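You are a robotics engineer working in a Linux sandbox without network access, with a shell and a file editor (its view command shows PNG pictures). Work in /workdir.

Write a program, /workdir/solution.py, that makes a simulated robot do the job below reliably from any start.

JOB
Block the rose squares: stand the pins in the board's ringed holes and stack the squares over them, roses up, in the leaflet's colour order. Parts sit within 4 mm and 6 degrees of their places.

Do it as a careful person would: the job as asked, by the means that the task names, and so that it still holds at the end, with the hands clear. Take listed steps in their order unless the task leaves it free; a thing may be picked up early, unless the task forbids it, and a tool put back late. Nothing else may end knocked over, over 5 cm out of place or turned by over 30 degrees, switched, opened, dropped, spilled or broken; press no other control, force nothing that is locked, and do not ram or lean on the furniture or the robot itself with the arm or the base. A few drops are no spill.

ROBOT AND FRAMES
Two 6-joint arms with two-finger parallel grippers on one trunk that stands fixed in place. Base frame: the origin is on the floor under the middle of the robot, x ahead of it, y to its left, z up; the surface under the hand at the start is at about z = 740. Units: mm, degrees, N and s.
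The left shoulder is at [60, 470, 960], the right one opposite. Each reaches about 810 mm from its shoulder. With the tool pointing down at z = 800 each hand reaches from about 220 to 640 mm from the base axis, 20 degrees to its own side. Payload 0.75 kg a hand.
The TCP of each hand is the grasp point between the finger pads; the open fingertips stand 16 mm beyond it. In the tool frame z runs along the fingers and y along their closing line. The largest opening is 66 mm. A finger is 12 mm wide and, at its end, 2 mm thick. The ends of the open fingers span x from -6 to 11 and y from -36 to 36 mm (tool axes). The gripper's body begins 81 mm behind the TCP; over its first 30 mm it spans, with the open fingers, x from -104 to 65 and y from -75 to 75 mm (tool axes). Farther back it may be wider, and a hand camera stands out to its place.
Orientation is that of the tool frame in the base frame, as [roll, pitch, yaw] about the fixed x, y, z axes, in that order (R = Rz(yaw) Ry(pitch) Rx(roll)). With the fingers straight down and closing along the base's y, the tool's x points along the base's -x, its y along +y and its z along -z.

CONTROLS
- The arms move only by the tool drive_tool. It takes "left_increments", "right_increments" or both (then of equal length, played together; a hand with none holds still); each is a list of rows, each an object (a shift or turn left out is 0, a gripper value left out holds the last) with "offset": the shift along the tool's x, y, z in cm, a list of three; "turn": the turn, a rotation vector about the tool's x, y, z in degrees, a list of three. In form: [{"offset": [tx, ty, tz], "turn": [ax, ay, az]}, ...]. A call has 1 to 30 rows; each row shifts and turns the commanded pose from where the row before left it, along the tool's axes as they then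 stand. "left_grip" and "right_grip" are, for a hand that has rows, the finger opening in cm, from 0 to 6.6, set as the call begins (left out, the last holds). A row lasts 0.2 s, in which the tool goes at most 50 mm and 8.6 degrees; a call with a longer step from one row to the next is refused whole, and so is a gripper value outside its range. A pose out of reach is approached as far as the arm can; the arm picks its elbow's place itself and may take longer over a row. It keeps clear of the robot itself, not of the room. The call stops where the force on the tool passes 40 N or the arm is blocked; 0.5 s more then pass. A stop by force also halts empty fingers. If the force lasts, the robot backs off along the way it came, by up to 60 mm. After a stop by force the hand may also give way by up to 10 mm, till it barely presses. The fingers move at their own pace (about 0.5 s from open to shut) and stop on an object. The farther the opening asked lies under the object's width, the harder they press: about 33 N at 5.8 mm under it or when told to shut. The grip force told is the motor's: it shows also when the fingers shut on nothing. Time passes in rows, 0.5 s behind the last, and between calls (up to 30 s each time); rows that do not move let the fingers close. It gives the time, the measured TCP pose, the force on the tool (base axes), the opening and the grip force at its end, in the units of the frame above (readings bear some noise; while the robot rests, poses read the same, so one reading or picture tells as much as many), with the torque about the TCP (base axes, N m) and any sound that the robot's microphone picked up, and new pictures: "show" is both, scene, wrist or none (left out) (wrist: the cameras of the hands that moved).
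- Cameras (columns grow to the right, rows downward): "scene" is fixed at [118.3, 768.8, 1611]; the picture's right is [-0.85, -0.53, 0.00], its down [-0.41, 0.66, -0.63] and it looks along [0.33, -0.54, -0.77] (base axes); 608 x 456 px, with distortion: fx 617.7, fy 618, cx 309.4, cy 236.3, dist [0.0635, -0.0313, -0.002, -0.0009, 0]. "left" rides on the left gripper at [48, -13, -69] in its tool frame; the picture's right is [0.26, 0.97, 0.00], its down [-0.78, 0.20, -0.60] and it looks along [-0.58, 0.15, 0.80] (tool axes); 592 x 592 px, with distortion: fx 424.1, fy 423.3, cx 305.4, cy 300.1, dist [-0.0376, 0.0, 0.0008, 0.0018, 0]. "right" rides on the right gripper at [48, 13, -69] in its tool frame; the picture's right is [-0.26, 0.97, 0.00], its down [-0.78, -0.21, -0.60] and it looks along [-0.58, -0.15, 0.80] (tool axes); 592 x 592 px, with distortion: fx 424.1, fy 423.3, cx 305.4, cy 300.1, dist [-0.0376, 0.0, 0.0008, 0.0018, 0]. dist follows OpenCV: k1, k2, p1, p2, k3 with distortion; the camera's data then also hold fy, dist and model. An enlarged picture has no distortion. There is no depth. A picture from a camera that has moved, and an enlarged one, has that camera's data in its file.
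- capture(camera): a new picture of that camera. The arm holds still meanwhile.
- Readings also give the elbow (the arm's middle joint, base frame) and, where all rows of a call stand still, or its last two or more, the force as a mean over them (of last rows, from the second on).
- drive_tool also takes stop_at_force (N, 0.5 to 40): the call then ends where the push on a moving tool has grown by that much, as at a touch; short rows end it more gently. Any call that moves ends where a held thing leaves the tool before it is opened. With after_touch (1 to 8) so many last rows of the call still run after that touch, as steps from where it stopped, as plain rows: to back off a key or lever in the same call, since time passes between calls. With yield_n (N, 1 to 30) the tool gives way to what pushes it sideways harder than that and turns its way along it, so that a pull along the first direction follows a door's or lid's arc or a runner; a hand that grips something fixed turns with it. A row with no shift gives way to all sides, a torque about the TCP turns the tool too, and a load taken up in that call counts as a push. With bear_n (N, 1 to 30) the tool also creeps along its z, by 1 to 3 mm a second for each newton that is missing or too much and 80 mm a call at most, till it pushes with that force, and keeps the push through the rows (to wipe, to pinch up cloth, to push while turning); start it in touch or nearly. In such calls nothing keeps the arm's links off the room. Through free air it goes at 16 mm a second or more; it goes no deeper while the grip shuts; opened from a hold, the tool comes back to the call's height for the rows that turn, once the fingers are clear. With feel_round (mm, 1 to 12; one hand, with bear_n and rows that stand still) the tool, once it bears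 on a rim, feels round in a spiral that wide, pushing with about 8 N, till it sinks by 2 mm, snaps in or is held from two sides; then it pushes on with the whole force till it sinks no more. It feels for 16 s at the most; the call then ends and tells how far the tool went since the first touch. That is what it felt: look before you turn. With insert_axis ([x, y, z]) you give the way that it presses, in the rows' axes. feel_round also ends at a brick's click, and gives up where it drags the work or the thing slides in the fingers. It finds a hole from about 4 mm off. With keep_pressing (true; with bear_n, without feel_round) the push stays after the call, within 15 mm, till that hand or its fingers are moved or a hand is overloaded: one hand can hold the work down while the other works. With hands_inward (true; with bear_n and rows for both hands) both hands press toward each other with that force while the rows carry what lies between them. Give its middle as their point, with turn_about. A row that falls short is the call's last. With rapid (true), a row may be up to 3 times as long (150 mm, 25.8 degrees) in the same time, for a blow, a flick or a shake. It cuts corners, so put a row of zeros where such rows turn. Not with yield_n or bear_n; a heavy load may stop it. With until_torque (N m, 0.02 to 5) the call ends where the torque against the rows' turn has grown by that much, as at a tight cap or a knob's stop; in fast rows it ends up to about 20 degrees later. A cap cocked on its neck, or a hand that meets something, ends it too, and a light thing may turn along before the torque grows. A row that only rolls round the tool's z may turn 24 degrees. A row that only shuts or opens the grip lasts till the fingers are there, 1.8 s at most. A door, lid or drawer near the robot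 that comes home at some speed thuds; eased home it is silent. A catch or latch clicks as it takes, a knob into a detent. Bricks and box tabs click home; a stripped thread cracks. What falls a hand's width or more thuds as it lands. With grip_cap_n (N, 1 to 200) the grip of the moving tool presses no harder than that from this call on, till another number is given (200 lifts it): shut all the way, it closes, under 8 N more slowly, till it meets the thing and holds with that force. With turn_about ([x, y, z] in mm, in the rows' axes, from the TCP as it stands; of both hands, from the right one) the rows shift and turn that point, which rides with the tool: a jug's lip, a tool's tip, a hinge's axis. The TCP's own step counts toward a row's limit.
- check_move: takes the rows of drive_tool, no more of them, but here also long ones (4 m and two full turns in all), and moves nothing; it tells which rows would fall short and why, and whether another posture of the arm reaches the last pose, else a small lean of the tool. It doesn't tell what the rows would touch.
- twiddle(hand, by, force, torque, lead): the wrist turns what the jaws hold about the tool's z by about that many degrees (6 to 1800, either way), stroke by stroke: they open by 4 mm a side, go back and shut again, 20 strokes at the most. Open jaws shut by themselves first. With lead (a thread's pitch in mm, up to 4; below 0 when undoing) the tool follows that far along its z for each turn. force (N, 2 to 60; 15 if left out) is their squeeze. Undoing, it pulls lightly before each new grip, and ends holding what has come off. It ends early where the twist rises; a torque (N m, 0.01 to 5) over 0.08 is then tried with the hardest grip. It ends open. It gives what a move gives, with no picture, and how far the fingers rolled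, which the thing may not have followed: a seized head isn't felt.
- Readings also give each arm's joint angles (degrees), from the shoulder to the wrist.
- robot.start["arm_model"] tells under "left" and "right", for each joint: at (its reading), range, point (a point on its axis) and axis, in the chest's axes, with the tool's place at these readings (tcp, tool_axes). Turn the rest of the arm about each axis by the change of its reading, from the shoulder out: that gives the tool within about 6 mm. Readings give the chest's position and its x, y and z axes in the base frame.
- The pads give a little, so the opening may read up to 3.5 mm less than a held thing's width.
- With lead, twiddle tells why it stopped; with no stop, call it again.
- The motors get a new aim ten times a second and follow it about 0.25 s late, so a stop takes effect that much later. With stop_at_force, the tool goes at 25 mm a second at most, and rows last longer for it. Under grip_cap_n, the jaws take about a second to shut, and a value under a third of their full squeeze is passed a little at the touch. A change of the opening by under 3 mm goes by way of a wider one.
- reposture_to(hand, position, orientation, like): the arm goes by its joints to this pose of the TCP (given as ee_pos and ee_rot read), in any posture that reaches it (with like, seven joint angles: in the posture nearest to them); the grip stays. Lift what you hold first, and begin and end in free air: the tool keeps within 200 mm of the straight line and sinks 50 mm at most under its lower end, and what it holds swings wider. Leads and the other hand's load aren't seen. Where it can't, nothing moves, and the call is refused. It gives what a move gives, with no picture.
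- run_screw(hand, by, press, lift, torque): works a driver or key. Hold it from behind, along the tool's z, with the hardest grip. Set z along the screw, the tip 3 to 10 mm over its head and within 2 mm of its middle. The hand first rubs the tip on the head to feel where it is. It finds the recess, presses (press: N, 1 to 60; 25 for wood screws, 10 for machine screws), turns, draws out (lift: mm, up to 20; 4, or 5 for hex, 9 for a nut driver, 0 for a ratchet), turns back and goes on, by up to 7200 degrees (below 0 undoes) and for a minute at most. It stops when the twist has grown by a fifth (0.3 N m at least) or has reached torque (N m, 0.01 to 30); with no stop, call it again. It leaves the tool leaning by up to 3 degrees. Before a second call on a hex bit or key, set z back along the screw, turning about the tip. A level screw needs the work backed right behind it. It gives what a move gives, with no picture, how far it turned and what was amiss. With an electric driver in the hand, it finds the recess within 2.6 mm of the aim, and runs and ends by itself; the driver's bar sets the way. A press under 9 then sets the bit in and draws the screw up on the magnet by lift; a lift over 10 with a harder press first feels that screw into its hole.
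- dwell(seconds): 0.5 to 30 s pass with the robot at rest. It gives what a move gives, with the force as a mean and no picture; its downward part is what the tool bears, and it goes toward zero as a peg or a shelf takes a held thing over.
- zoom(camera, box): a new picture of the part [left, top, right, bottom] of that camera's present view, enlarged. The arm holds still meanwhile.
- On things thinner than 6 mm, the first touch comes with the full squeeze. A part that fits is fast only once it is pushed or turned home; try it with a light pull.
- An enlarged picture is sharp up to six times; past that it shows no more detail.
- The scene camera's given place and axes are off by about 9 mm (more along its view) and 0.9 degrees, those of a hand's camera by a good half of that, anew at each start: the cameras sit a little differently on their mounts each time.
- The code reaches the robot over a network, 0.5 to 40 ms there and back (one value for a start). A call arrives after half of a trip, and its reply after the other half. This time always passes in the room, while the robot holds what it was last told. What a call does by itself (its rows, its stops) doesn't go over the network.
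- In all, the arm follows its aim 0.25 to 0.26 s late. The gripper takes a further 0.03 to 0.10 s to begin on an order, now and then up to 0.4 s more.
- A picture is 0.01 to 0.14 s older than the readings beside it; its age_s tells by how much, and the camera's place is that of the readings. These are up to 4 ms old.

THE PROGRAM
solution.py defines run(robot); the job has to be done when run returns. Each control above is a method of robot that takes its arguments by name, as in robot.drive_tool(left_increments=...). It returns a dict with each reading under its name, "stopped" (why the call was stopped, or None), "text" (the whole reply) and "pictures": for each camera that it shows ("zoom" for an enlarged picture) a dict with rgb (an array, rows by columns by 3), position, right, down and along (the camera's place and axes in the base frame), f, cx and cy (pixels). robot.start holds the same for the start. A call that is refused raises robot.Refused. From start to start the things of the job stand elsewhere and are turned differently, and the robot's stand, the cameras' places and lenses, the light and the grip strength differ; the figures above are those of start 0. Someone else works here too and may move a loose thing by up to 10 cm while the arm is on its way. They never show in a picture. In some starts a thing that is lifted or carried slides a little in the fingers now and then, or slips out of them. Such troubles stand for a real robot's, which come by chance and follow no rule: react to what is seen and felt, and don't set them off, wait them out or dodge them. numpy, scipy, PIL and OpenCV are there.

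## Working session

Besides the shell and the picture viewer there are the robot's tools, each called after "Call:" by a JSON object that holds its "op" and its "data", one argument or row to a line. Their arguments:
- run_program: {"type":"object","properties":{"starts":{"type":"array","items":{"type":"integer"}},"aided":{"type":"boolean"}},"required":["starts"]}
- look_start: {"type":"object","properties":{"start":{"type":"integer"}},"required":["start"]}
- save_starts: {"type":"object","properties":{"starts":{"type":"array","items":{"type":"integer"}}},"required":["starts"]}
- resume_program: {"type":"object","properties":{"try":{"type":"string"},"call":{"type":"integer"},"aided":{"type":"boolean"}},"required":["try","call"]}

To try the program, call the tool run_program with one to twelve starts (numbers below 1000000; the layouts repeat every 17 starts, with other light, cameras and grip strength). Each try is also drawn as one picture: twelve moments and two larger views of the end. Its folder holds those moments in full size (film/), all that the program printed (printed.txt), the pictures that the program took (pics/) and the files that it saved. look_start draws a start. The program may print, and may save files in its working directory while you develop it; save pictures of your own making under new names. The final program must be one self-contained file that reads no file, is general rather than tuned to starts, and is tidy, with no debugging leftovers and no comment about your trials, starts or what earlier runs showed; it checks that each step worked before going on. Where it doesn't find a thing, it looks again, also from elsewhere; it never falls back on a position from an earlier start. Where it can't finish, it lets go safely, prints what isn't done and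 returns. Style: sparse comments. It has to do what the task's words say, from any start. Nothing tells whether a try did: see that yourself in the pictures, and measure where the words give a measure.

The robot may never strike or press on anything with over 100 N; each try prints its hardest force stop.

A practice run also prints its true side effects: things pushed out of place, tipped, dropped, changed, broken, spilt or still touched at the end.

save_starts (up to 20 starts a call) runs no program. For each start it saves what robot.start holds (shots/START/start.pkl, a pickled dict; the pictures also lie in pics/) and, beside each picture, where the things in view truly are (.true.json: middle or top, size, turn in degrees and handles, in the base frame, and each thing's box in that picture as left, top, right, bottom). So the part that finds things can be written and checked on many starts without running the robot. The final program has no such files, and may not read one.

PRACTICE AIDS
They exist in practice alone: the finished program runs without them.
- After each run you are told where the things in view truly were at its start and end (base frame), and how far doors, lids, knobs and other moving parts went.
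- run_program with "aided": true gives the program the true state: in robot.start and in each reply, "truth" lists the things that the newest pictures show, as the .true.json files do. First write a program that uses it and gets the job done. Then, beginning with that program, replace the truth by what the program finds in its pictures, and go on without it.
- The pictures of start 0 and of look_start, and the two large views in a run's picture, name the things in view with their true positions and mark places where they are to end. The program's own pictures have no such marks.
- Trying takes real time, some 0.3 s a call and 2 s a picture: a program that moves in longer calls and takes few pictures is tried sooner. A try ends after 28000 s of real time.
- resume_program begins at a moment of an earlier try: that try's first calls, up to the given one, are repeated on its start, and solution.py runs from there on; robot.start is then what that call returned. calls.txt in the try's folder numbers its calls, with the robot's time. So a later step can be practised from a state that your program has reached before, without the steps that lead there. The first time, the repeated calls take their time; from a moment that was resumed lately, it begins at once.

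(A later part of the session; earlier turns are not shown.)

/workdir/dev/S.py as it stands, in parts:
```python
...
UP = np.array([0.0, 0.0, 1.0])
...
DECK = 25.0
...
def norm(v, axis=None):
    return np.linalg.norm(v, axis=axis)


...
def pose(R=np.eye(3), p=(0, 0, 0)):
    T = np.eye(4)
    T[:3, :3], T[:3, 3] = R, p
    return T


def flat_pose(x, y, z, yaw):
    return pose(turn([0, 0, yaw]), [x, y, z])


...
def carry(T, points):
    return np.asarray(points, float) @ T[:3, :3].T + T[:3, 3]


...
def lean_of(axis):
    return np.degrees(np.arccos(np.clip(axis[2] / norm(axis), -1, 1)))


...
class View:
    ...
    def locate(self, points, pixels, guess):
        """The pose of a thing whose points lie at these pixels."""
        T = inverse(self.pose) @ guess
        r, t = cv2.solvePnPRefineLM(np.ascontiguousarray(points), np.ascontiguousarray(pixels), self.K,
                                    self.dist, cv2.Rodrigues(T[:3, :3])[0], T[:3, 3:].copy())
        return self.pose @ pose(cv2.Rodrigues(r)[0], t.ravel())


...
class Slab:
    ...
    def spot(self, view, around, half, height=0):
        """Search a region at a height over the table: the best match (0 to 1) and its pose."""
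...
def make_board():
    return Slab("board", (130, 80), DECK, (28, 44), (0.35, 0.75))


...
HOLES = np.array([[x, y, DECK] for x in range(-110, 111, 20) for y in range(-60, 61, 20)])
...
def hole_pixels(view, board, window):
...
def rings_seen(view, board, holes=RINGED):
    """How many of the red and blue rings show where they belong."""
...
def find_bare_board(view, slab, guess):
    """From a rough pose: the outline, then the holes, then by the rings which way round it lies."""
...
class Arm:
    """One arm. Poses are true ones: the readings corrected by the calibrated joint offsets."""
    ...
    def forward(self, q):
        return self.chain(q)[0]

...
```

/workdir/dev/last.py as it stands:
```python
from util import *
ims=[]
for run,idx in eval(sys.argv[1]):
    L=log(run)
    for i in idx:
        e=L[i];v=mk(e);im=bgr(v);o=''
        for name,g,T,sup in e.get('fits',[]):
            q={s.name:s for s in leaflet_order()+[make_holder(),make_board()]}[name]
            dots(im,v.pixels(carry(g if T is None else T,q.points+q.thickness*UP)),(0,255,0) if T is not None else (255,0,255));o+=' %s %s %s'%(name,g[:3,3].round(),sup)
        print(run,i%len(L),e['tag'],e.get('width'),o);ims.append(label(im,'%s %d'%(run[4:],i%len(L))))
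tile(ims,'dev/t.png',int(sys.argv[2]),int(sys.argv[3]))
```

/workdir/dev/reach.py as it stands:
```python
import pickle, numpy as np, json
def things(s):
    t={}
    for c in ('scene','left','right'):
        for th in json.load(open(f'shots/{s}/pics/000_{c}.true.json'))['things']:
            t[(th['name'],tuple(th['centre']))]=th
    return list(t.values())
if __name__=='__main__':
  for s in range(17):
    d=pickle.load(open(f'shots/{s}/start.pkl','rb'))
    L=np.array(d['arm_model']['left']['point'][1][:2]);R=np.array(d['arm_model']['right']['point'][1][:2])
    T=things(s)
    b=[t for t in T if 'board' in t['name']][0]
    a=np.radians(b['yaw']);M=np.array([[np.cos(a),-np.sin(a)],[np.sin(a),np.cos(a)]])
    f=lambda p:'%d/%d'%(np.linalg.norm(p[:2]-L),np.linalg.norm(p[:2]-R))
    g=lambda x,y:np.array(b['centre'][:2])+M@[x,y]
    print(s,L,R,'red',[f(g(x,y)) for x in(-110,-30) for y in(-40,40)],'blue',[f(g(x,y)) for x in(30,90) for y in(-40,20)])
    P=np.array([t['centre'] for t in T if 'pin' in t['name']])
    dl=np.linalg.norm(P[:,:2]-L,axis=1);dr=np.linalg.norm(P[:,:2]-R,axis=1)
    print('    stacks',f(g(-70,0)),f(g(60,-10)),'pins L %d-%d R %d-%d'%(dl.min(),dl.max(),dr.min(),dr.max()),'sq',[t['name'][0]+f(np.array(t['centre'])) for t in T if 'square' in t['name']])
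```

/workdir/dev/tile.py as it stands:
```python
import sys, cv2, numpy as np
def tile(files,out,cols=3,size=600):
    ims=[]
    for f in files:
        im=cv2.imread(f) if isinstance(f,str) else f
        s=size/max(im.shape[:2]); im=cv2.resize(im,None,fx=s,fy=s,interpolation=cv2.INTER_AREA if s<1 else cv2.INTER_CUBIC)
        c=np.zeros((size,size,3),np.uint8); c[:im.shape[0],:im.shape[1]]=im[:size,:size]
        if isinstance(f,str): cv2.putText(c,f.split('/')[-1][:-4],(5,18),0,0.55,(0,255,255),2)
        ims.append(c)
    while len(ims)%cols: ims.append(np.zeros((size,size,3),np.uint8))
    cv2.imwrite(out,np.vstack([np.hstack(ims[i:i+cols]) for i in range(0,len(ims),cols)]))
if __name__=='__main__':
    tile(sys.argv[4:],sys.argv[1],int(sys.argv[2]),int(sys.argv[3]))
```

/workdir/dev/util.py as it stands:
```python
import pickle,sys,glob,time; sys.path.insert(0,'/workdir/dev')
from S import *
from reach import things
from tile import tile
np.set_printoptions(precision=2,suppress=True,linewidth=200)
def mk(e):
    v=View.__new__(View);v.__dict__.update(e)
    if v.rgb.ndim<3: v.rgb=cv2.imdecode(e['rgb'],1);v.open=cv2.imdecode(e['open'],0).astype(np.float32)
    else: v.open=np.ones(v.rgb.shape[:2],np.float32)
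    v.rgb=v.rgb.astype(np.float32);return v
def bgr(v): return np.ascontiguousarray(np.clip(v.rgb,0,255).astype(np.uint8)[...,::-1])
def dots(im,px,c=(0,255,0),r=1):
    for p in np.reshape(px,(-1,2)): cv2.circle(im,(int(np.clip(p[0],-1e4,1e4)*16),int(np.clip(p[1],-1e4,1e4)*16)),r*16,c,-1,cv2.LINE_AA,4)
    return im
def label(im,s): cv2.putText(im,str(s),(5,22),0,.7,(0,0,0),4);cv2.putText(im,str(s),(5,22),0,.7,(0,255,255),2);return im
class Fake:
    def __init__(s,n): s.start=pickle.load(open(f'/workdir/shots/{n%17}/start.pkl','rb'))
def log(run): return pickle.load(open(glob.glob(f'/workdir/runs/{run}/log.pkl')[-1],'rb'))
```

Call:
{"op": "run_program", "data": {
  "starts": [34,35,36,37,38,39,40,41,42,44,45,46],
  "aided": true
}}

```text
start 34: the program ran to its end; ended at 1011 s after 802 calls; force stops 0; side effects: none; picture: runs/035_start34/film.png
truly, at the start (base frame, mm): blocking board middle [524.0, 152.0, 752.0], turned 179.0 degrees; blocking pin middle [304.0, 206.0, 789.0], turned -97.0 degrees; blocking pin middle [339.0, 201.0, 789.0], turned -97.0 degrees; blocking pin middle [298.0, 166.0, 789.0], turned -97.0 degrees; blocking pin middle [334.0, 162.0, 789.0], turned -97.0 degrees; large rose square middle [357.0, 409.0, 747.0], turned 87.0 degrees; large rose square middle [515.0, -69.0, 747.0], turned 151.0 degrees; large rose square middle [552.0, 332.0, 747.0], turned -145.0 degrees; large rose square middle [333.0, -56.0, 747.0], turned -85.0 degrees; blocking pin middle [293.0, 126.0, 789.0], turned -97.0 degrees; blocking pin middle [329.0, 122.0, 789.0], turned -97.0 degrees; blocking pin middle [288.0, 87.0, 789.0], turned -97.0 degrees; blocking pin middle [324.0, 82.0, 789.0], turned -97.0 degrees; small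 rose square middle [352.0, -235.0, 747.0], turned 138.0 degrees; small rose square middle [638.0, 495.0, 747.0], turned 133.0 degrees; small rose square middle [609.0, -225.0, 747.0], turned 118.0 degrees
truly, at the end (base frame, mm): blocking board middle [524.0, 152.0, 752.0], turned 179.0 degrees; blocking pin middle [633.0, 109.0, 789.0], turned -73.0 degrees; blocking pin middle [553.0, 111.0, 789.0], turned -85.0 degrees; blocking pin middle [634.0, 190.0, 789.0], turned -72.0 degrees; blocking pin middle [554.0, 191.0, 789.0], turned -76.0 degrees; large rose square middle [592.0, 151.0, 772.0], turned -1.0 degrees; large rose square middle [594.0, 151.0, 787.0], turned 179.0 degrees; large rose square middle [592.0, 151.0, 802.0], turned 179.0 degrees; large rose square middle [592.0, 151.0, 817.0], turned -92.0 degrees; blocking pin middle [493.0, 132.0, 789.0], turned -81.0 degrees; small rose square middle [462.0, 161.0, 772.0], turned 178.0 degrees; small rose square middle [463.0, 164.0, 802.0], turned 179.0 degrees; mobile spiral middle [369.0, -464.0, 754.0], turned -90.0 degrees; mobile spiral middle [369.0, -530.0, 754.0], turned -90.0 degrees; mobile spiral middle [369.0, -398.0, 754.0], turned -90.0 degrees; mobile spiral middle [369.0, -332.0, 754.0], turned -90.0 degrees
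1 1 2 1 1 1 1 1 te; >l pink >r blue bl; >r yellow ye; or; pu; >r green gr; pi; Done: the pins stand in the ringed holes and the squares are stacked over them.
165 1011

start 35: the program ran to its end; ended at 1000 s after 813 calls; force stops 0; side effects: none; picture: runs/035_start35/film.png
truly, at the start (base frame, mm): blocking board middle [571.0, 190.0, 752.0], turned -85.0 degrees; blocking pin middle [367.0, 350.0, 789.0], turned -100.0 degrees; blocking pin middle [402.0, 344.0, 789.0], turned -100.0 degrees; blocking pin middle [359.0, 311.0, 789.0], turned -100.0 degrees; blocking pin middle [395.0, 304.0, 789.0], turned -100.0 degrees; large rose square middle [394.0, 464.0, 747.0], turned 98.0 degrees; large rose square middle [529.0, -19.0, 747.0], turned -171.0 degrees; large rose square middle [629.0, 443.0, 747.0], turned -76.0 degrees; large rose square middle [392.0, -2.0, 747.0], turned 71.0 degrees; blocking pin middle [352.0, 271.0, 789.0], turned -100.0 degrees; blocking pin middle [387.0, 265.0, 789.0], turned -100.0 degrees; blocking pin middle [345.0, 232.0, 789.0], turned -100.0 degrees; blocking pin middle [380.0, 226.0, 789.0], turned -100.0 degrees; small rose square middle [438.0, -166.0, 747.0], turned 121.0 degrees; small rose square middle [552.0, 599.0, 747.0], turned 36.0 degrees; small rose square middle [665.0, -163.0, 747.0], turned 90.0 degrees
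truly, at the end (base frame, mm): blocking board middle [571.0, 190.0, 752.0], turned -85.0 degrees; blocking pin middle [608.0, 223.0, 789.0], turned -101.0 degrees; blocking pin middle [522.0, 297.0, 789.0], turned -98.0 degrees; blocking pin middle [602.0, 303.0, 789.0], turned -95.0 degrees; large rose square middle [563.0, 260.0, 772.0], turned 95.0 degrees; large rose square middle [564.0, 259.0, 787.0], turned -176.0 degrees; large rose square middle [564.0, 260.0, 802.0], turned -85.0 degrees; large rose square middle [564.0, 261.0, 817.0], turned 95.0 degrees; blocking pin middle [528.0, 217.0, 789.0], turned -99.0 degrees; blocking pin middle [533.0, 157.0, 790.0], turned -91.0 degrees; small rose square middle [564.0, 130.0, 772.0], turned -175.0 degrees; small rose square middle [564.0, 131.0, 787.0], turned 5.0 degrees; small rose square middle [565.0, 130.0, 802.0], turned -180.0 degrees; mobile spiral middle [419.0, -480.0, 754.0], turned -90.0 degrees; mobile spiral middle [419.0, -414.0, 754.0], turned -90.0 degrees; mobile spiral middle [419.0, -348.0, 754.0], turned -90.0 degrees
1 1 1 4 1 1 1 1 [T the teal square is not where it was 88 494] (moved teal square 89 [75  7]) te; (slid 103 [ 4 -1  1] [0 1 0]) >r blue bl; ye; or; pu; (slid 145 [4 0 2] [2 0 0]) >r green gr; pi; Done: the pins stand in the ringed holes and the squares are stacked over them.
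165 1000

start 36: the program ran to its end; ended at 988 s after 803 calls; force stops 0; side effects: none; picture: runs/035_start36/film.png
truly, at the start (base frame, mm): blocking board middle [528.0, 112.0, 752.0], turned -88.0 degrees; blocking pin middle [362.0, 175.0, 789.0], turned -88.0 degrees; blocking pin middle [398.0, 177.0, 789.0], turned -88.0 degrees; blocking pin middle [364.0, 135.0, 789.0], turned -88.0 degrees; blocking pin middle [400.0, 137.0, 789.0], turned -88.0 degrees; large rose square middle [336.0, 302.0, 747.0], turned -105.0 degrees; large rose square middle [519.0, -113.0, 747.0], turned -70.0 degrees; large rose square middle [504.0, 350.0, 747.0], turned -89.0 degrees; large rose square middle [332.0, -147.0, 747.0], turned 38.0 degrees; blocking pin middle [366.0, 95.0, 789.0], turned -88.0 degrees; blocking pin middle [401.0, 97.0, 789.0], turned -88.0 degrees; blocking pin middle [367.0, 55.0, 789.0], turned -88.0 degrees; blocking pin middle [403.0, 57.0, 789.0], turned -88.0 degrees; small rose square middle [400.0, -299.0, 747.0], turned -82.0 degrees; small rose square middle [374.0, 440.0, 747.0], turned -137.0 degrees; small rose square middle [525.0, -274.0, 747.0], turned -55.0 degrees
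truly, at the end (base frame, mm): blocking board middle [528.0, 113.0, 752.0], turned -88.0 degrees; blocking pin middle [565.0, 145.0, 789.0], turned -73.0 degrees; blocking pin middle [562.0, 225.0, 789.0], turned -73.0 degrees; blocking pin middle [486.0, 142.0, 790.0], turned -79.0 degrees; blocking pin middle [483.0, 222.0, 790.0], turned -74.0 degrees; large rose square middle [524.0, 182.0, 772.0], turned -88.0 degrees; large rose square middle [526.0, 183.0, 787.0], turned 2.0 degrees; large rose square middle [524.0, 183.0, 802.0], turned -88.0 degrees; large rose square middle [524.0, 184.0, 817.0], turned 92.0 degrees; blocking pin middle [549.0, 83.0, 789.0], turned -77.0 degrees; blocking pin middle [491.0, 21.0, 789.0], turned -82.0 degrees; blocking pin middle [489.0, 81.0, 789.0], turned -83.0 degrees; small rose square middle [517.0, 52.0, 772.0], turned 2.0 degrees; small rose square middle [518.0, 53.0, 787.0], turned -178.0 degrees; small rose square middle [519.0, 53.0, 802.0], turned 2.0 degrees; mobile spiral middle [369.0, -448.0, 754.0], turned -90.0 degrees
1 1 1 1 1 1 1 1 te; >r blue bl; >r yellow (slid 111 [ 0 -1  0] [-7  0  1]) (slid 112 [ 0 -1  0] [-6  0  1]) ye; or; pu; >r green gr; (slid 154 [3 2 0] [ 4 -2  3]) [T the pink square has turned in the fingers 156 919] >l pink pi; Done: the pins stand in the ringed holes and the squares are stacked over them.
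166 988

start 37: the program ran to its end; ended at 987 s after 792 calls; force stops 0; side effects: none; picture: runs/035_start37/film.png
truly, at the start (base frame, mm): blocking board middle [535.0, 111.0, 752.0], turned -74.0 degrees; blocking pin middle [310.0, 141.0, 789.0], turned -78.0 degrees; blocking pin middle [346.0, 149.0, 789.0], turned -78.0 degrees; blocking pin middle [319.0, 102.0, 789.0], turned -78.0 degrees; blocking pin middle [354.0, 109.0, 789.0], turned -78.0 degrees; large rose square middle [356.0, 358.0, 747.0], turned -75.0 degrees; large rose square middle [610.0, -121.0, 747.0], turned -173.0 degrees; large rose square middle [559.0, 349.0, 747.0], turned 18.0 degrees; large rose square middle [388.0, -119.0, 747.0], turned 97.0 degrees; blocking pin middle [327.0, 63.0, 789.0], turned -78.0 degrees; blocking pin middle [362.0, 70.0, 789.0], turned -78.0 degrees; blocking pin middle [335.0, 24.0, 789.0], turned -78.0 degrees; blocking pin middle [370.0, 31.0, 789.0], turned -78.0 degrees; small rose square middle [360.0, -262.0, 747.0], turned -164.0 degrees; small rose square middle [446.0, 506.0, 747.0], turned 27.0 degrees; small rose square middle [519.0, -282.0, 747.0], turned 72.0 degrees
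truly, at the end (base frame, mm): blocking board middle [535.0, 111.0, 752.0], turned -74.0 degrees; blocking pin middle [565.0, 150.0, 789.0], turned -53.0 degrees; blocking pin middle [488.0, 129.0, 789.0], turned -68.0 degrees; blocking pin middle [543.0, 227.0, 789.0], turned -44.0 degrees; blocking pin middle [466.0, 205.0, 789.0], turned -58.0 degrees; large rose square middle [516.0, 177.0, 772.0], turned -74.0 degrees; large rose square middle [516.0, 178.0, 787.0], turned -164.0 degrees; large rose square middle [513.0, 179.0, 802.0], turned 16.0 degrees; large rose square middle [515.0, 179.0, 817.0], turned 106.0 degrees; blocking pin middle [579.0, 30.0, 789.0], turned -58.0 degrees; blocking pin middle [521.0, 13.0, 789.0], turned -63.0 degrees; blocking pin middle [562.0, 87.0, 789.0], turned -57.0 degrees; blocking pin middle [505.0, 71.0, 789.0], turned -60.0 degrees; small rose square middle [543.0, 50.0, 772.0], turned -74.0 degrees; small rose square middle [541.0, 52.0, 787.0], turned -74.0 degrees; small rose square middle [540.0, 52.0, 802.0], turned 106.0 degrees
1 1 1 1 1 1 1 1 te; (slid 91 [ 2 -2  3] [0 0 0]) >l pink >r blue bl; >r yellow ye; or; pu; >r green gr; pi; Done: the pins stand in the ringed holes and the squares are stacked over them.
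165 987

start 38: the program ran to its end; ended at 1311 s after 1007 calls; force stops 0; side effects: none; picture: runs/035_start38/film.png
truly, at the start (base frame, mm): blocking board middle [582.0, 178.0, 752.0], turned -84.0 degrees; blocking pin middle [356.0, 182.0, 789.0], turned -83.0 degrees; blocking pin middle [392.0, 187.0, 789.0], turned -83.0 degrees; blocking pin middle [362.0, 142.0, 789.0], turned -83.0 degrees; blocking pin middle [397.0, 147.0, 789.0], turned -83.0 degrees; large rose square middle [494.0, 411.0, 747.0], turned -86.0 degrees; large rose square middle [605.0, -42.0, 747.0], turned -80.0 degrees; large rose square middle [634.0, 394.0, 747.0], turned -107.0 degrees; large rose square middle [405.0, -37.0, 747.0], turned -98.0 degrees; blocking pin middle [367.0, 103.0, 789.0], turned -83.0 degrees; blocking pin middle [402.0, 107.0, 789.0], turned -83.0 degrees; blocking pin middle [372.0, 63.0, 789.0], turned -83.0 degrees; blocking pin middle [407.0, 68.0, 789.0], turned -83.0 degrees; small rose square middle [457.0, -197.0, 747.0], turned -129.0 degrees; small rose square middle [366.0, 452.0, 747.0], turned 177.0 degrees; small rose square middle [678.0, -234.0, 747.0], turned 73.0 degrees
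truly, at the end (base frame, mm): blocking board middle [581.0, 178.0, 752.0], turned -84.0 degrees; blocking pin middle [617.0, 212.0, 790.0], turned -69.0 degrees; blocking pin middle [610.0, 292.0, 789.0], turned -62.0 degrees; blocking pin middle [538.0, 205.0, 790.0], turned -69.0 degrees; blocking pin middle [530.0, 284.0, 789.0], turned -63.0 degrees; large rose square middle [576.0, 247.0, 772.0], turned -84.0 degrees; large rose square middle [572.0, 250.0, 787.0], turned -85.0 degrees; large rose square middle [576.0, 248.0, 802.0], turned -85.0 degrees; large rose square middle [574.0, 248.0, 817.0], turned -85.0 degrees; blocking pin middle [605.0, 151.0, 789.0], turned -72.0 degrees; blocking pin middle [545.0, 144.0, 789.0], turned -68.0 degrees; small rose square middle [577.0, 118.0, 772.0], turned -84.0 degrees; small rose square middle [576.0, 118.0, 787.0], turned -175.0 degrees; small rose square middle [577.0, 119.0, 802.0], turned 96.0 degrees; mobile spiral middle [419.0, -464.0, 754.0], turned -90.0 degrees; mobile spiral middle [419.0, -530.0, 754.0], turned -90.0 degrees
1 1 1 1 [T a pin has turned in the fingers 52 289] [T a pin has turned in the fingers 55 304] [T the fingers missed a pin 105 545] 1 1 1 1 te; >l pink >r blue bl; >r yellow ye; or; pu; >r green gr; pi; Done: the pins stand in the ringed holes and the squares are stacked over them.
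225 1311

start 39: the program ran to its end; ended at 199 s after 163 calls; force stops 0; side effects: none; picture: runs/035_start39/film.png
truly, at the start (base frame, mm): blocking board middle [587.0, 150.0, 752.0], turned -96.0 degrees; blocking pin middle [385.0, 215.0, 789.0], turned -75.0 degrees; blocking pin middle [419.0, 224.0, 789.0], turned -75.0 degrees; blocking pin middle [395.0, 176.0, 789.0], turned -75.0 degrees; blocking pin middle [430.0, 185.0, 789.0], turned -75.0 degrees; large rose square middle [362.0, 370.0, 747.0], turned -176.0 degrees; large rose square middle [594.0, -82.0, 747.0], turned -94.0 degrees; large rose square middle [615.0, 364.0, 747.0], turned -81.0 degrees; large rose square middle [404.0, 9.0, 747.0], turned 89.0 degrees; blocking pin middle [405.0, 137.0, 789.0], turned -75.0 degrees; blocking pin middle [440.0, 146.0, 789.0], turned -75.0 degrees; blocking pin middle [415.0, 98.0, 789.0], turned -75.0 degrees; blocking pin middle [450.0, 107.0, 789.0], turned -75.0 degrees; small rose square middle [383.0, -113.0, 747.0], turned -4.0 degrees; small rose square middle [494.0, 486.0, 747.0], turned -167.0 degrees; small rose square middle [474.0, -238.0, 747.0], turned -130.0 degrees
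truly, at the end (base frame, mm): blocking board middle [587.0, 150.0, 752.0], turned -96.0 degrees; large rose square middle [594.0, -82.0, 747.0], turned -94.0 degrees; large rose square middle [615.0, 364.0, 747.0], turned -81.0 degrees; large rose square middle [404.0, 9.0, 747.0], turned 89.0 degrees; blocking pin middle [450.0, 107.0, 789.0], turned -75.0 degrees; small rose square middle [383.0, -113.0, 747.0], turned -4.0 degrees; small rose square middle [494.0, 486.0, 747.0], turned -167.0 degrees; small rose square middle [474.0, -238.0, 747.0], turned -130.0 degrees; mobile spiral middle [419.0, -464.0, 754.0], turned -90.0 degrees; mobile spiral middle [419.0, -530.0, 754.0], turned -90.0 degrees; mobile spiral middle [419.0, -398.0, 754.0], turned -90.0 degrees; mobile spiral middle [419.0, -332.0, 754.0], turned -90.0 degrees; mobile spiral middle [599.0, -464.0, 754.0], turned -90.0 degrees; mobile spiral middle [599.0, -530.0, 754.0], turned -90.0 degrees; mobile spiral middle [599.0, -398.0, 754.0], turned -90.0 degrees; mobile spiral middle [599.0, -332.0, 754.0], turned -90.0 degrees
[T the board did not show clearly 12 48] [T the board did not show clearly 25 98] [T the board did not show clearly 38 147] [T the board did not show clearly 51 195] Not done, as the board did not show clearly: 8 pins to stand; to stack: teal square, blue square, yellow square, orange square, purple square, green square, pink square.
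51 199

start 40: the program ran to its end; ended at 1076 s after 861 calls; force stops 0; side effects: none; picture: runs/035_start40/film.png
truly, at the start (base frame, mm): blocking board middle [634.0, 97.0, 752.0], turned -88.0 degrees; blocking pin middle [388.0, 89.0, 789.0], turned -87.0 degrees; blocking pin middle [424.0, 90.0, 789.0], turned -87.0 degrees; blocking pin middle [390.0, 49.0, 789.0], turned -87.0 degrees; blocking pin middle [426.0, 50.0, 789.0], turned -87.0 degrees; large rose square middle [456.0, 240.0, 747.0], turned -29.0 degrees; large rose square middle [648.0, -191.0, 747.0], turned -19.0 degrees; large rose square middle [680.0, 309.0, 747.0], turned -18.0 degrees; large rose square middle [436.0, -146.0, 747.0], turned -1.0 degrees; blocking pin middle [392.0, 9.0, 789.0], turned -87.0 degrees; blocking pin middle [428.0, 11.0, 789.0], turned -87.0 degrees; blocking pin middle [394.0, -31.0, 789.0], turned -87.0 degrees; blocking pin middle [430.0, -29.0, 789.0], turned -87.0 degrees; small rose square middle [435.0, -336.0, 747.0], turned -147.0 degrees; small rose square middle [591.0, 450.0, 747.0], turned -174.0 degrees; small rose square middle [609.0, -338.0, 747.0], turned 92.0 degrees
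truly, at the end (base frame, mm): blocking board middle [632.0, 98.0, 752.0], turned -88.0 degrees; blocking pin middle [672.0, 129.0, 789.0], turned -71.0 degrees; blocking pin middle [668.0, 210.0, 790.0], turned -67.0 degrees; blocking pin middle [592.0, 126.0, 789.0], turned -74.0 degrees; blocking pin middle [589.0, 207.0, 789.0], turned -68.0 degrees; large rose square middle [629.0, 168.0, 772.0], turned 2.0 degrees; large rose square middle [630.0, 167.0, 787.0], turned 2.0 degrees; large rose square middle [630.0, 168.0, 802.0], turned 2.0 degrees; large rose square middle [630.0, 169.0, 817.0], turned 2.0 degrees; blocking pin middle [655.0, 10.0, 790.0], turned -73.0 degrees; blocking pin middle [652.0, 69.0, 790.0], turned -73.0 degrees; blocking pin middle [595.0, 7.0, 790.0], turned -73.0 degrees; blocking pin middle [592.0, 66.0, 790.0], turned -73.0 degrees; small rose square middle [624.0, 40.0, 772.0], turned -88.0 degrees; small rose square middle [623.0, 38.0, 787.0], turned 92.0 degrees; small rose square middle [623.0, 38.0, 802.0], turned -178.0 degrees
1 1 2 1 1 1 1 1 te; >r blue bl; >l pink >r yellow (slid 118 [ 2  1 -1] [ 2 -5  2]) ye; or; pu; >r green gr; pi; Done: the pins stand in the ringed holes and the squares are stacked over them.
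164 1076

start 41: the program ran to its end; ended at 864 s after 703 calls; force stops 0; side effects: none; picture: runs/035_start41/film.png
truly, at the start (base frame, mm): blocking board middle [498.0, 195.0, 752.0], turned 81.0 degrees; blocking pin middle [322.0, 230.0, 789.0], turned -96.0 degrees; blocking pin middle [358.0, 227.0, 789.0], turned -96.0 degrees; blocking pin middle [318.0, 190.0, 789.0], turned -96.0 degrees; blocking pin middle [354.0, 187.0, 789.0], turned -96.0 degrees; large rose square middle [318.0, 447.0, 747.0], turned -70.0 degrees; large rose square middle [490.0, -31.0, 747.0], turned 13.0 degrees; large rose square middle [554.0, 424.0, 747.0], turned 87.0 degrees; large rose square middle [360.0, -93.0, 747.0], turned 88.0 degrees; blocking pin middle [314.0, 151.0, 789.0], turned -96.0 degrees; blocking pin middle [350.0, 147.0, 789.0], turned -96.0 degrees; blocking pin middle [310.0, 111.0, 789.0], turned -96.0 degrees; blocking pin middle [346.0, 107.0, 789.0], turned -96.0 degrees; small rose square middle [382.0, -232.0, 747.0], turned -173.0 degrees; small rose square middle [442.0, 510.0, 747.0], turned -95.0 degrees; small rose square middle [598.0, -206.0, 747.0], turned -71.0 degrees
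truly, at the end (base frame, mm): blocking board middle [498.0, 195.0, 752.0], turned 81.0 degrees; blocking pin middle [521.0, 81.0, 790.0], turned -87.0 degrees; blocking pin middle [442.0, 93.0, 789.0], turned -100.0 degrees; blocking pin middle [532.0, 160.0, 790.0], turned -82.0 degrees; blocking pin middle [543.0, 219.0, 789.0], turned -76.0 degrees; large rose square middle [487.0, 126.0, 772.0], turned -99.0 degrees; large rose square middle [488.0, 127.0, 787.0], turned -9.0 degrees; large rose square middle [487.0, 126.0, 802.0], turned 81.0 degrees; large rose square middle [486.0, 127.0, 817.0], turned 81.0 degrees; blocking pin middle [454.0, 172.0, 789.0], turned -83.0 degrees; blocking pin middle [552.0, 278.0, 789.0], turned -66.0 degrees; blocking pin middle [483.0, 228.0, 789.0], turned -72.0 degrees; blocking pin middle [492.0, 287.0, 789.0], turned -67.0 degrees; small rose square middle [516.0, 255.0, 772.0], turned -100.0 degrees; small rose square middle [517.0, 253.0, 787.0], turned -99.0 degrees; small rose square middle [515.0, 254.0, 802.0], turned 81.0 degrees
1 1 1 1 1 1 1 1 te; >r blue bl; ye; or; pu; >r green gr; pi; Done: the pins stand in the ringed holes and the squares are stacked over them.
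150 864

start 42: the program ran to its end; ended at 1032 s after 832 calls; force stops 0; side effects: none; picture: runs/035_start42/film.png
truly, at the start (base frame, mm): blocking board middle [556.0, 157.0, 752.0], turned -89.0 degrees; blocking pin middle [384.0, 266.0, 789.0], turned -108.0 degrees; blocking pin middle [418.0, 255.0, 789.0], turned -108.0 degrees; blocking pin middle [372.0, 228.0, 789.0], turned -108.0 degrees; blocking pin middle [406.0, 217.0, 789.0], turned -108.0 degrees; large rose square middle [369.0, 378.0, 747.0], turned -67.0 degrees; large rose square middle [563.0, -113.0, 747.0], turned -71.0 degrees; large rose square middle [522.0, 443.0, 747.0], turned -168.0 degrees; large rose square middle [379.0, -99.0, 747.0], turned -128.0 degrees; blocking pin middle [359.0, 190.0, 789.0], turned -108.0 degrees; blocking pin middle [393.0, 179.0, 789.0], turned -108.0 degrees; blocking pin middle [347.0, 152.0, 789.0], turned -108.0 degrees; blocking pin middle [381.0, 141.0, 789.0], turned -108.0 degrees; small rose square middle [363.0, -240.0, 747.0], turned 86.0 degrees; small rose square middle [354.0, 512.0, 747.0], turned 158.0 degrees; small rose square middle [468.0, -237.0, 747.0], turned -85.0 degrees
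truly, at the end (base frame, mm): blocking board middle [556.0, 157.0, 752.0], turned -89.0 degrees; blocking pin middle [595.0, 187.0, 790.0], turned -103.0 degrees; blocking pin middle [513.0, 265.0, 789.0], turned -100.0 degrees; blocking pin middle [593.0, 268.0, 789.0], turned -91.0 degrees; large rose square middle [552.0, 226.0, 772.0], turned -89.0 degrees; large rose square middle [553.0, 226.0, 787.0], turned 0.0 degrees; large rose square middle [553.0, 227.0, 802.0], turned -179.0 degrees; large rose square middle [555.0, 228.0, 817.0], turned -89.0 degrees; blocking pin middle [515.0, 186.0, 790.0], turned -103.0 degrees; blocking pin middle [517.0, 67.0, 789.0], turned -106.0 degrees; blocking pin middle [577.0, 127.0, 789.0], turned -92.0 degrees; blocking pin middle [517.0, 127.0, 790.0], turned -101.0 degrees; small rose square middle [546.0, 98.0, 772.0], turned 92.0 degrees; small rose square middle [547.0, 96.0, 787.0], turned 91.0 degrees; small rose square middle [546.0, 96.0, 802.0], turned 2.0 degrees; mobile spiral middle [369.0, -464.0, 754.0], turned -90.0 degrees
2 1 2 1 2 1 1 1 te; >r blue bl; >r yellow ye; or; pu; >r green gr; pi; Done: the pins stand in the ringed holes and the squares are stacked over them.
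172 1032

start 44: the program ran to its end; ended at 988 s after 784 calls; force stops 0; side effects: none; picture: runs/035_start44/film.png
truly, at the start (base frame, mm): blocking board middle [536.0, 219.0, 752.0], turned -81.0 degrees; blocking pin middle [292.0, 249.0, 789.0], turned -91.0 degrees; blocking pin middle [328.0, 249.0, 789.0], turned -91.0 degrees; blocking pin middle [291.0, 209.0, 789.0], turned -91.0 degrees; blocking pin middle [327.0, 209.0, 789.0], turned -91.0 degrees; large rose square middle [354.0, 367.0, 747.0], turned -64.0 degrees; large rose square middle [574.0, -30.0, 747.0], turned -72.0 degrees; large rose square middle [685.0, 478.0, 747.0], turned -179.0 degrees; large rose square middle [385.0, -16.0, 747.0], turned 27.0 degrees; blocking pin middle [290.0, 169.0, 789.0], turned -91.0 degrees; blocking pin middle [326.0, 169.0, 789.0], turned -91.0 degrees; blocking pin middle [289.0, 129.0, 789.0], turned -91.0 degrees; blocking pin middle [325.0, 129.0, 789.0], turned -91.0 degrees; small rose square middle [372.0, -185.0, 747.0], turned -53.0 degrees; small rose square middle [425.0, 491.0, 747.0], turned -88.0 degrees; small rose square middle [626.0, -180.0, 747.0], turned -23.0 degrees
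truly, at the end (base frame, mm): blocking board middle [536.0, 219.0, 752.0], turned -81.0 degrees; blocking pin middle [571.0, 254.0, 789.0], turned -70.0 degrees; blocking pin middle [559.0, 333.0, 789.0], turned -66.0 degrees; blocking pin middle [492.0, 242.0, 789.0], turned -73.0 degrees; blocking pin middle [480.0, 322.0, 789.0], turned -66.0 degrees; large rose square middle [524.0, 287.0, 772.0], turned -81.0 degrees; large rose square middle [525.0, 288.0, 787.0], turned 9.0 degrees; large rose square middle [523.0, 289.0, 802.0], turned -172.0 degrees; large rose square middle [524.0, 289.0, 817.0], turned 99.0 degrees; blocking pin middle [559.0, 192.0, 790.0], turned -73.0 degrees; blocking pin middle [500.0, 183.0, 789.0], turned -75.0 degrees; small rose square middle [535.0, 158.0, 772.0], turned -82.0 degrees; small rose square middle [533.0, 160.0, 787.0], turned -172.0 degrees; small rose square middle [533.0, 158.0, 802.0], turned 99.0 degrees; mobile spiral middle [369.0, -480.0, 754.0], turned -90.0 degrees; mobile spiral middle [369.0, -414.0, 754.0], turned -90.0 degrees
1 1 1 1 1 1 1 1 te; >l pink >r blue (slid 100 [-1 -3  1] [0 0 0]) bl; >r yellow ye; or; pu; >r green gr; pi; Done: the pins stand in the ringed holes and the squares are stacked over them.
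162 988

start 45: the program ran to its end; ended at 995 s after 788 calls; force stops 0; side effects: none; picture: runs/035_start45/film.png
truly, at the start (base frame, mm): blocking board middle [511.0, 106.0, 752.0], turned -100.0 degrees; blocking pin middle [308.0, 206.0, 789.0], turned -91.0 degrees; blocking pin middle [344.0, 206.0, 789.0], turned -91.0 degrees; blocking pin middle [308.0, 166.0, 789.0], turned -91.0 degrees; blocking pin middle [344.0, 166.0, 789.0], turned -91.0 degrees; large rose square middle [317.0, 373.0, 747.0], turned 98.0 degrees; large rose square middle [502.0, -117.0, 747.0], turned -99.0 degrees; large rose square middle [570.0, 323.0, 747.0], turned 84.0 degrees; large rose square middle [344.0, -136.0, 747.0], turned -7.0 degrees; blocking pin middle [307.0, 126.0, 789.0], turned -91.0 degrees; blocking pin middle [343.0, 126.0, 789.0], turned -91.0 degrees; blocking pin middle [306.0, 86.0, 789.0], turned -91.0 degrees; blocking pin middle [342.0, 86.0, 789.0], turned -91.0 degrees; small rose square middle [347.0, -287.0, 747.0], turned -171.0 degrees; small rose square middle [446.0, 405.0, 747.0], turned -154.0 degrees; small rose square middle [499.0, -274.0, 747.0], turned 168.0 degrees
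truly, at the end (base frame, mm): blocking board middle [511.0, 106.0, 752.0], turned -100.0 degrees; blocking pin middle [556.0, 128.0, 789.0], turned -81.0 degrees; blocking pin middle [570.0, 207.0, 789.0], turned -74.0 degrees; blocking pin middle [477.0, 142.0, 789.0], turned -82.0 degrees; blocking pin middle [490.0, 221.0, 789.0], turned -76.0 degrees; large rose square middle [523.0, 175.0, 772.0], turned 80.0 degrees; large rose square middle [521.0, 175.0, 787.0], turned -100.0 degrees; large rose square middle [523.0, 175.0, 802.0], turned 80.0 degrees; large rose square middle [522.0, 175.0, 817.0], turned -10.0 degrees; blocking pin middle [466.0, 83.0, 789.0], turned -87.0 degrees; small rose square middle [491.0, 49.0, 772.0], turned -100.0 degrees; small rose square middle [491.0, 49.0, 787.0], turned 170.0 degrees; small rose square middle [492.0, 50.0, 802.0], turned -99.0 degrees; mobile spiral middle [369.0, -448.0, 754.0], turned -90.0 degrees; mobile spiral middle [369.0, -514.0, 754.0], turned -90.0 degrees; mobile spiral middle [369.0, -382.0, 754.0], turned -90.0 degrees
1 1 1 1 1 2 1 1 te; >r blue bl; >r yellow ye; or; pu; >r green (slid 147 [2 0 0] [1 0 4]) gr; pi; Done: the pins stand in the ringed holes and the squares are stacked over them.
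160 995

start 46: the program ran to its end; ended at 1016 s after 817 calls; force stops 0; side effects: none; picture: runs/035_start46/film.png
truly, at the start (base frame, mm): blocking board middle [523.0, 161.0, 752.0], turned -91.0 degrees; blocking pin middle [302.0, 142.0, 789.0], turned -66.0 degrees; blocking pin middle [335.0, 157.0, 789.0], turned -66.0 degrees; blocking pin middle [318.0, 106.0, 789.0], turned -66.0 degrees; blocking pin middle [351.0, 121.0, 789.0], turned -66.0 degrees; large rose square middle [337.0, 348.0, 747.0], turned -87.0 degrees; large rose square middle [525.0, -58.0, 747.0], turned -104.0 degrees; large rose square middle [542.0, 410.0, 747.0], turned -102.0 degrees; large rose square middle [340.0, -110.0, 747.0], turned -143.0 degrees; blocking pin middle [335.0, 69.0, 789.0], turned -66.0 degrees; blocking pin middle [368.0, 84.0, 789.0], turned -66.0 degrees; blocking pin middle [351.0, 33.0, 789.0], turned -66.0 degrees; blocking pin middle [384.0, 48.0, 789.0], turned -66.0 degrees; small rose square middle [327.0, -248.0, 747.0], turned 177.0 degrees; small rose square middle [367.0, 500.0, 747.0], turned 101.0 degrees; small rose square middle [602.0, -200.0, 747.0], turned -136.0 degrees
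truly, at the end (base frame, mm): blocking board middle [523.0, 161.0, 752.0], turned -91.0 degrees; blocking pin middle [563.0, 191.0, 790.0], turned -43.0 degrees; blocking pin middle [564.0, 271.0, 790.0], turned -40.0 degrees; blocking pin middle [484.0, 191.0, 789.0], turned -46.0 degrees; blocking pin middle [484.0, 271.0, 789.0], turned -40.0 degrees; large rose square middle [523.0, 233.0, 772.0], turned -90.0 degrees; large rose square middle [524.0, 231.0, 787.0], turned -91.0 degrees; large rose square middle [523.0, 230.0, 802.0], turned -91.0 degrees; large rose square middle [522.0, 230.0, 817.0], turned -90.0 degrees; blocking pin middle [482.0, 72.0, 790.0], turned -53.0 degrees; blocking pin middle [483.0, 132.0, 790.0], turned -51.0 degrees; small rose square middle [511.0, 102.0, 772.0], turned -91.0 degrees; small rose square middle [513.0, 101.0, 787.0], turned 90.0 degrees; small rose square middle [512.0, 101.0, 802.0], turned -90.0 degrees; mobile spiral middle [369.0, -464.0, 754.0], turned -90.0 degrees; mobile spiral middle [369.0, -530.0, 754.0], turned -90.0 degrees
1 1 2 1 1 1 1 1 te; [T the blue square is not where it was 91 526] (moved blue square 92 [98 19]) >r blue bl; >r yellow ye; or; pu; >r green (slid 151 [-1 -4  1] [0 0 1]) gr; pi; Done: the pins stand in the ringed holes and the squares are stacked over them.
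165 1016
```

```bash
cd /workdir; python3 dev/last.py "[('035_start39',range(0,12))]" 4 320
```

```text
035_start39 0 cal 65.9  board [592. 148. 740.] [0.58] board [602. 168. 740.] [1.0]
035_start39 1 cal 65.9 
035_start39 2 cal 65.9 
035_start39 3 cal 65.9 
035_start39 4 cal 65.9 
035_start39 5 cal 65.9 
035_start39 6 cal 65.9 
035_start39 7 cal 65.9  board [573. 134. 740.] [0.0] board [598. 174. 740.] [0.8]
035_start39 8 cal 65.9  board [573. 134. 740.] [0.0] board [601. 164. 740.] [0.88]
035_start39 9 cal 65.9  board [573. 134. 740.] [0.0] board [601. 169. 740.] [0.58]
035_start39 10 cal 65.9  board [573. 134. 740.] [0.0] board [623. 164. 740.] [0.58]
035_start39 11 cal 65.9  board [573. 134. 740.] [0.0] board [598. 176. 740.] [0.78]
```

View /workdir/dev/t.png

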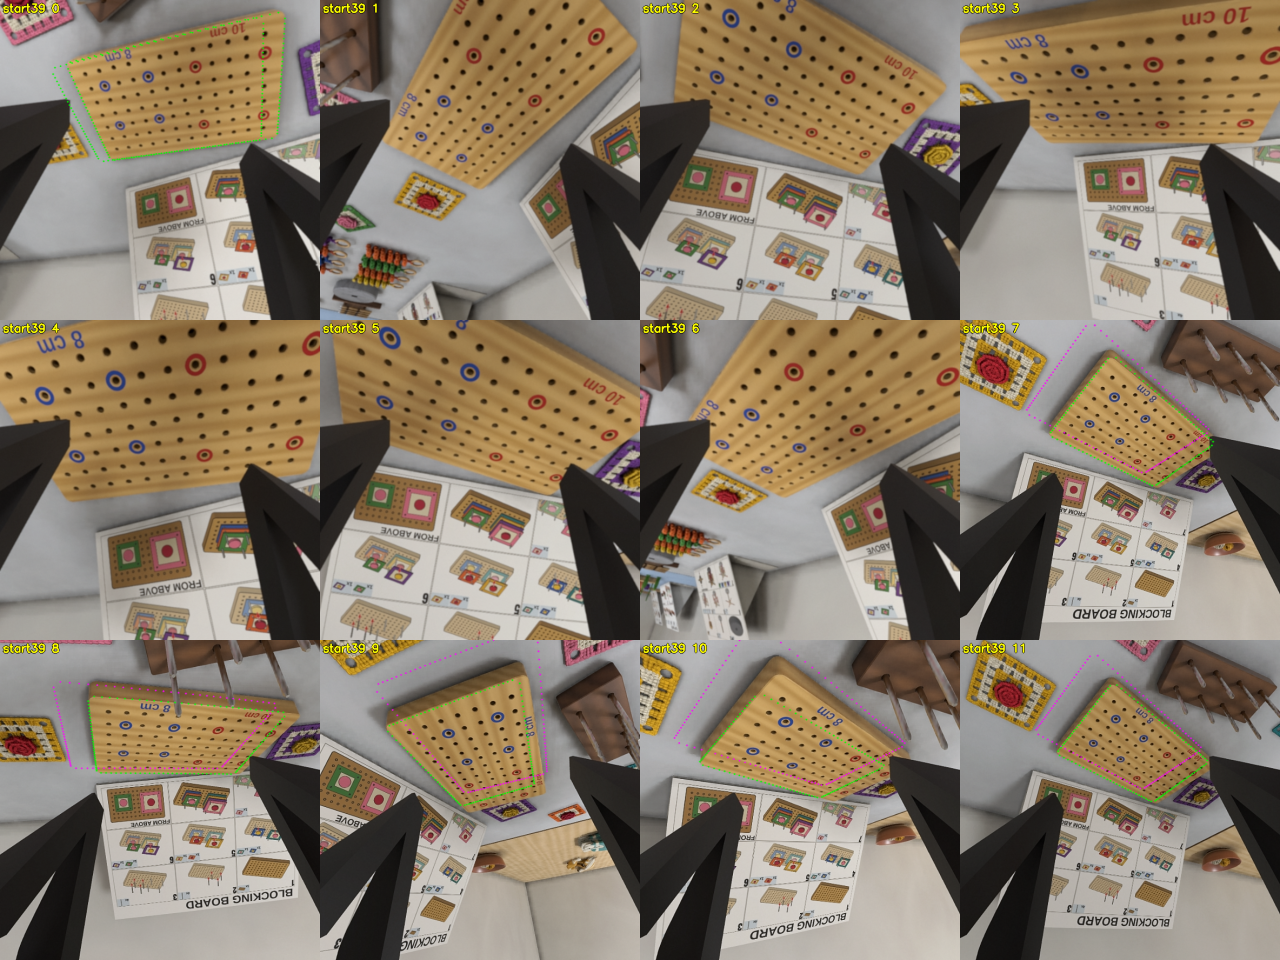

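```bash
cd /workdir && cat > dev/t_cal.py <<'E'
from util import *
import S
def tb(view, board, windows=(6, 2.5, 1.5)):
    for window in windows:
        points, pixels = hole_pixels(view, board, window);n0=len(points)
        for _ in range(3):
            if len(points) < 10 or np.linalg.svd(points - points.mean(0))[1][1] < 30: return 'few %d %d w%s'%(n0,len(points),window),None
            board = view.locate(points, pixels, board)
            error = norm(view.pixels(carry(board, points)) - pixels, 1)
            good = error < max(2.5 * np.median(error), 0.5)
            points, pixels = points[good], pixels[good]
    mm = np.median(error) * norm(board[:3, 3] - view.eye) / view.K[0, 0]
    return 'n%d mm%.2f lean%.1f'%(len(points),mm,lean_of(board[:3,2])),board
for run,ids in eval(sys.argv[1]):
    L=log(run)
    for i in ids:
        e=L[i];v=mk(e)
        if not e.get('fits') or e['fits'][-1][2] is None: print(i,e['side'],'no fit');continue
        T=e['fits'][-1][2];o=[]
        for flip in 0,180:
            s,b=tb(v,T@flat_pose(0,0,0,flip));o.append(s+(' rings %d'%rings_seen(v,b) if b is not None else ''))
        print(i,e['side'],T[:3,3].round(),'lean %.1f'%lean_of(T[:3,2]),o)
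E
python3 dev/t_cal.py "[('035_start39',[7,8,9,10,11,20,21,22,23,24])]"
```

```text
7 right [595. 178. 740.] lean 5.7 ['n12 mm0.63 lean4.1 rings 0', 'n12 mm0.63 lean4.1 rings 3']
8 right [601. 166. 735.] lean 3.5 ['few 9 9 w1.5', 'few 9 9 w1.5']
9 right [604. 177. 740.] lean 3.8 ['few 6 6 w1.5', 'few 6 6 w1.5']
10 right [638. 177. 729.] lean 2.9 ['few 3 3 w2.5', 'few 3 3 w2.5']
11 right [595. 180. 742.] lean 4.8 ['n11 mm0.11 lean2.6 rings 0', 'n11 mm0.11 lean2.6 rings 8']
20 right [595. 178. 741.] lean 5.7 ['n10 mm0.52 lean4.3 rings 0', 'n10 mm0.52 lean4.3 rings 3']
21 right [600. 166. 735.] lean 3.4 ['few 7 7 w1.5', 'few 7 7 w1.5']
22 right [604. 177. 741.] lean 3.7 ['few 6 6 w1.5', 'few 6 6 w1.5']
23 right [638. 177. 730.] lean 2.9 ['few 3 3 w2.5', 'few 3 3 w2.5']
24 right [595. 180. 741.] lean 5.0 ['n12 mm0.08 lean2.5 rings 0', 'n12 mm0.08 lean2.5 rings 8']
```

```bash
cd /workdir && cat > dev/t_cal2.py <<'E'
from util import *
ims=[]
for run,ids in eval(sys.argv[1]):
    L=log(run)
    for i in ids:
        e=L[i];v=mk(e);T=e['fits'][-1][2];deck=T@pose(p=DECK*UP)
        plan=v.plan(deck,(150,100),2);im=np.ascontiguousarray(np.clip(plan,0,255).astype(np.uint8)[...,::-1])
        dots(im,(HOLES[:,:2]+[150,100])*2,(255,0,255),1)
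        pts,px=hole_pixels(v,T,6)
        if len(pts): dots(im,(pts[:,:2]+[150,100])*2,(0,255,0),2)
        ims.append(label(im,i))
cv2.imwrite('dev/t.png',np.vstack([np.hstack(ims[:2]),np.hstack(ims[2:4])]))
E
python3 dev/t_cal2.py "[('035_start39',[7,8,9,10])]"
```

```text
(no output)
```

View /workdir/dev/t.png

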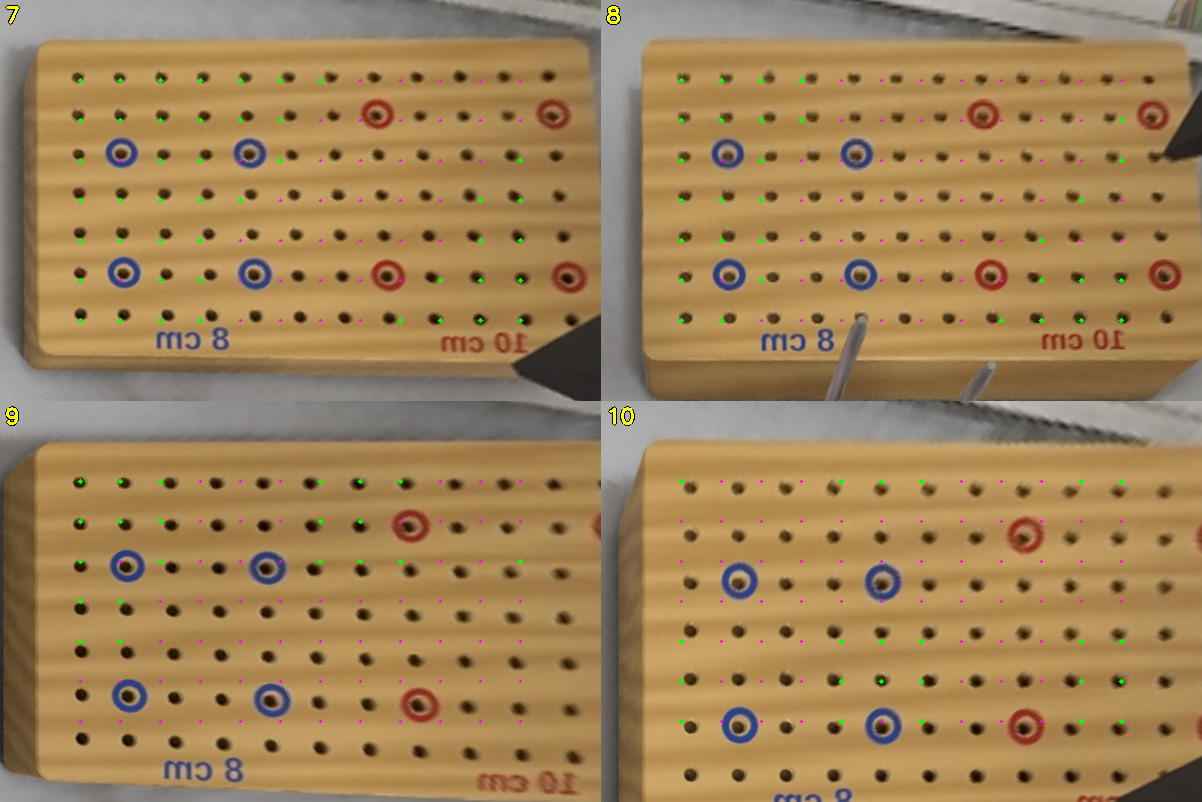

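```bash
cd /workdir && cat > dev/t_cal3.py <<'E'
from util import *
import re
def bare(slab,view,guess,heights):
    for h in heights:
        sc,g=slab.spot(view,guess[:3,3],(260,260),h)
        f=find_bare_board(view,slab,g)
        if f and len(f[1])>=25: return '%d:%d'%(h,len(f[1]))
    return '-----'
slab=make_board()
for d in sorted(glob.glob(sys.argv[1])):
    s=int(re.findall(r'start(\d+)',d)[0]);L=log(d.split('/')[-1]);o=[]
    for side,n in ('left',7),('right',5):
        A=Arm(Fake(s),side);E=[e for e in L[:14] if e['side']==side][:n];m=E[0]['mount']
        bd=[t for t in E[0]['truth'] if 'board' in t['name']][0]
        for e in E:
            v=mk(e);v.pose=A.forward(v.q_read)@m
            o.append(bare(slab,v,flat_pose(*bd['centre'][:2],740,0),eval(sys.argv[2])))
        o.append('|')
    print(s,*o,flush=True)
E
time python3 dev/t_cal3.py "runs/035_*" "(0,25,50,-25)"
```

```text
34 0:77 0:69 0:70 0:54 0:57 ----- 0:70 | 0:78 50:61 0:76 25:74 0:78 |
35 0:66 0:68 0:71 0:66 0:65 0:64 ----- | 25:76 0:40 25:55 25:67 0:76 |
36 0:75 0:68 0:71 ----- 0:68 0:69 ----- | 0:77 0:79 ----- 0:74 0:80 |
37 0:74 0:68 0:72 ----- 0:62 0:72 0:65 | 0:78 25:74 0:76 0:62 0:78 |
38 0:75 0:69 0:69 0:63 ----- 0:62 ----- | 0:76 0:28 0:53 0:68 0:76 |
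39 0:77 0:70 25:70 25:61 25:67 25:70 0:68 | 25:75 0:53 25:55 25:56 25:76 |
40 0:74 25:69 0:74 25:67 25:67 0:65 ----- | 0:76 0:51 0:69 25:68 0:76 |
41 0:71 0:66 0:68 0:69 0:66 0:67 0:65 | 0:79 0:76 0:66 0:60 0:77 |
42 0:77 0:71 0:70 0:68 0:63 0:65 ----- | 0:77 0:55 0:69 0:63 0:76 |
44 0:74 0:69 0:68 0:70 0:65 0:64 ----- | 0:75 ----- 0:43 0:73 0:75 |
45 0:72 0:67 0:69 0:68 0:65 0:67 ----- | 0:77 0:77 25:77 0:63 0:78 |
46 0:74 0:71 0:73 25:67 0:69 25:72 0:65 | 0:75 0:66 0:74 0:67 0:76 |
real	1m44.994s
user	1m42.071s
sys	0m6.140s
```

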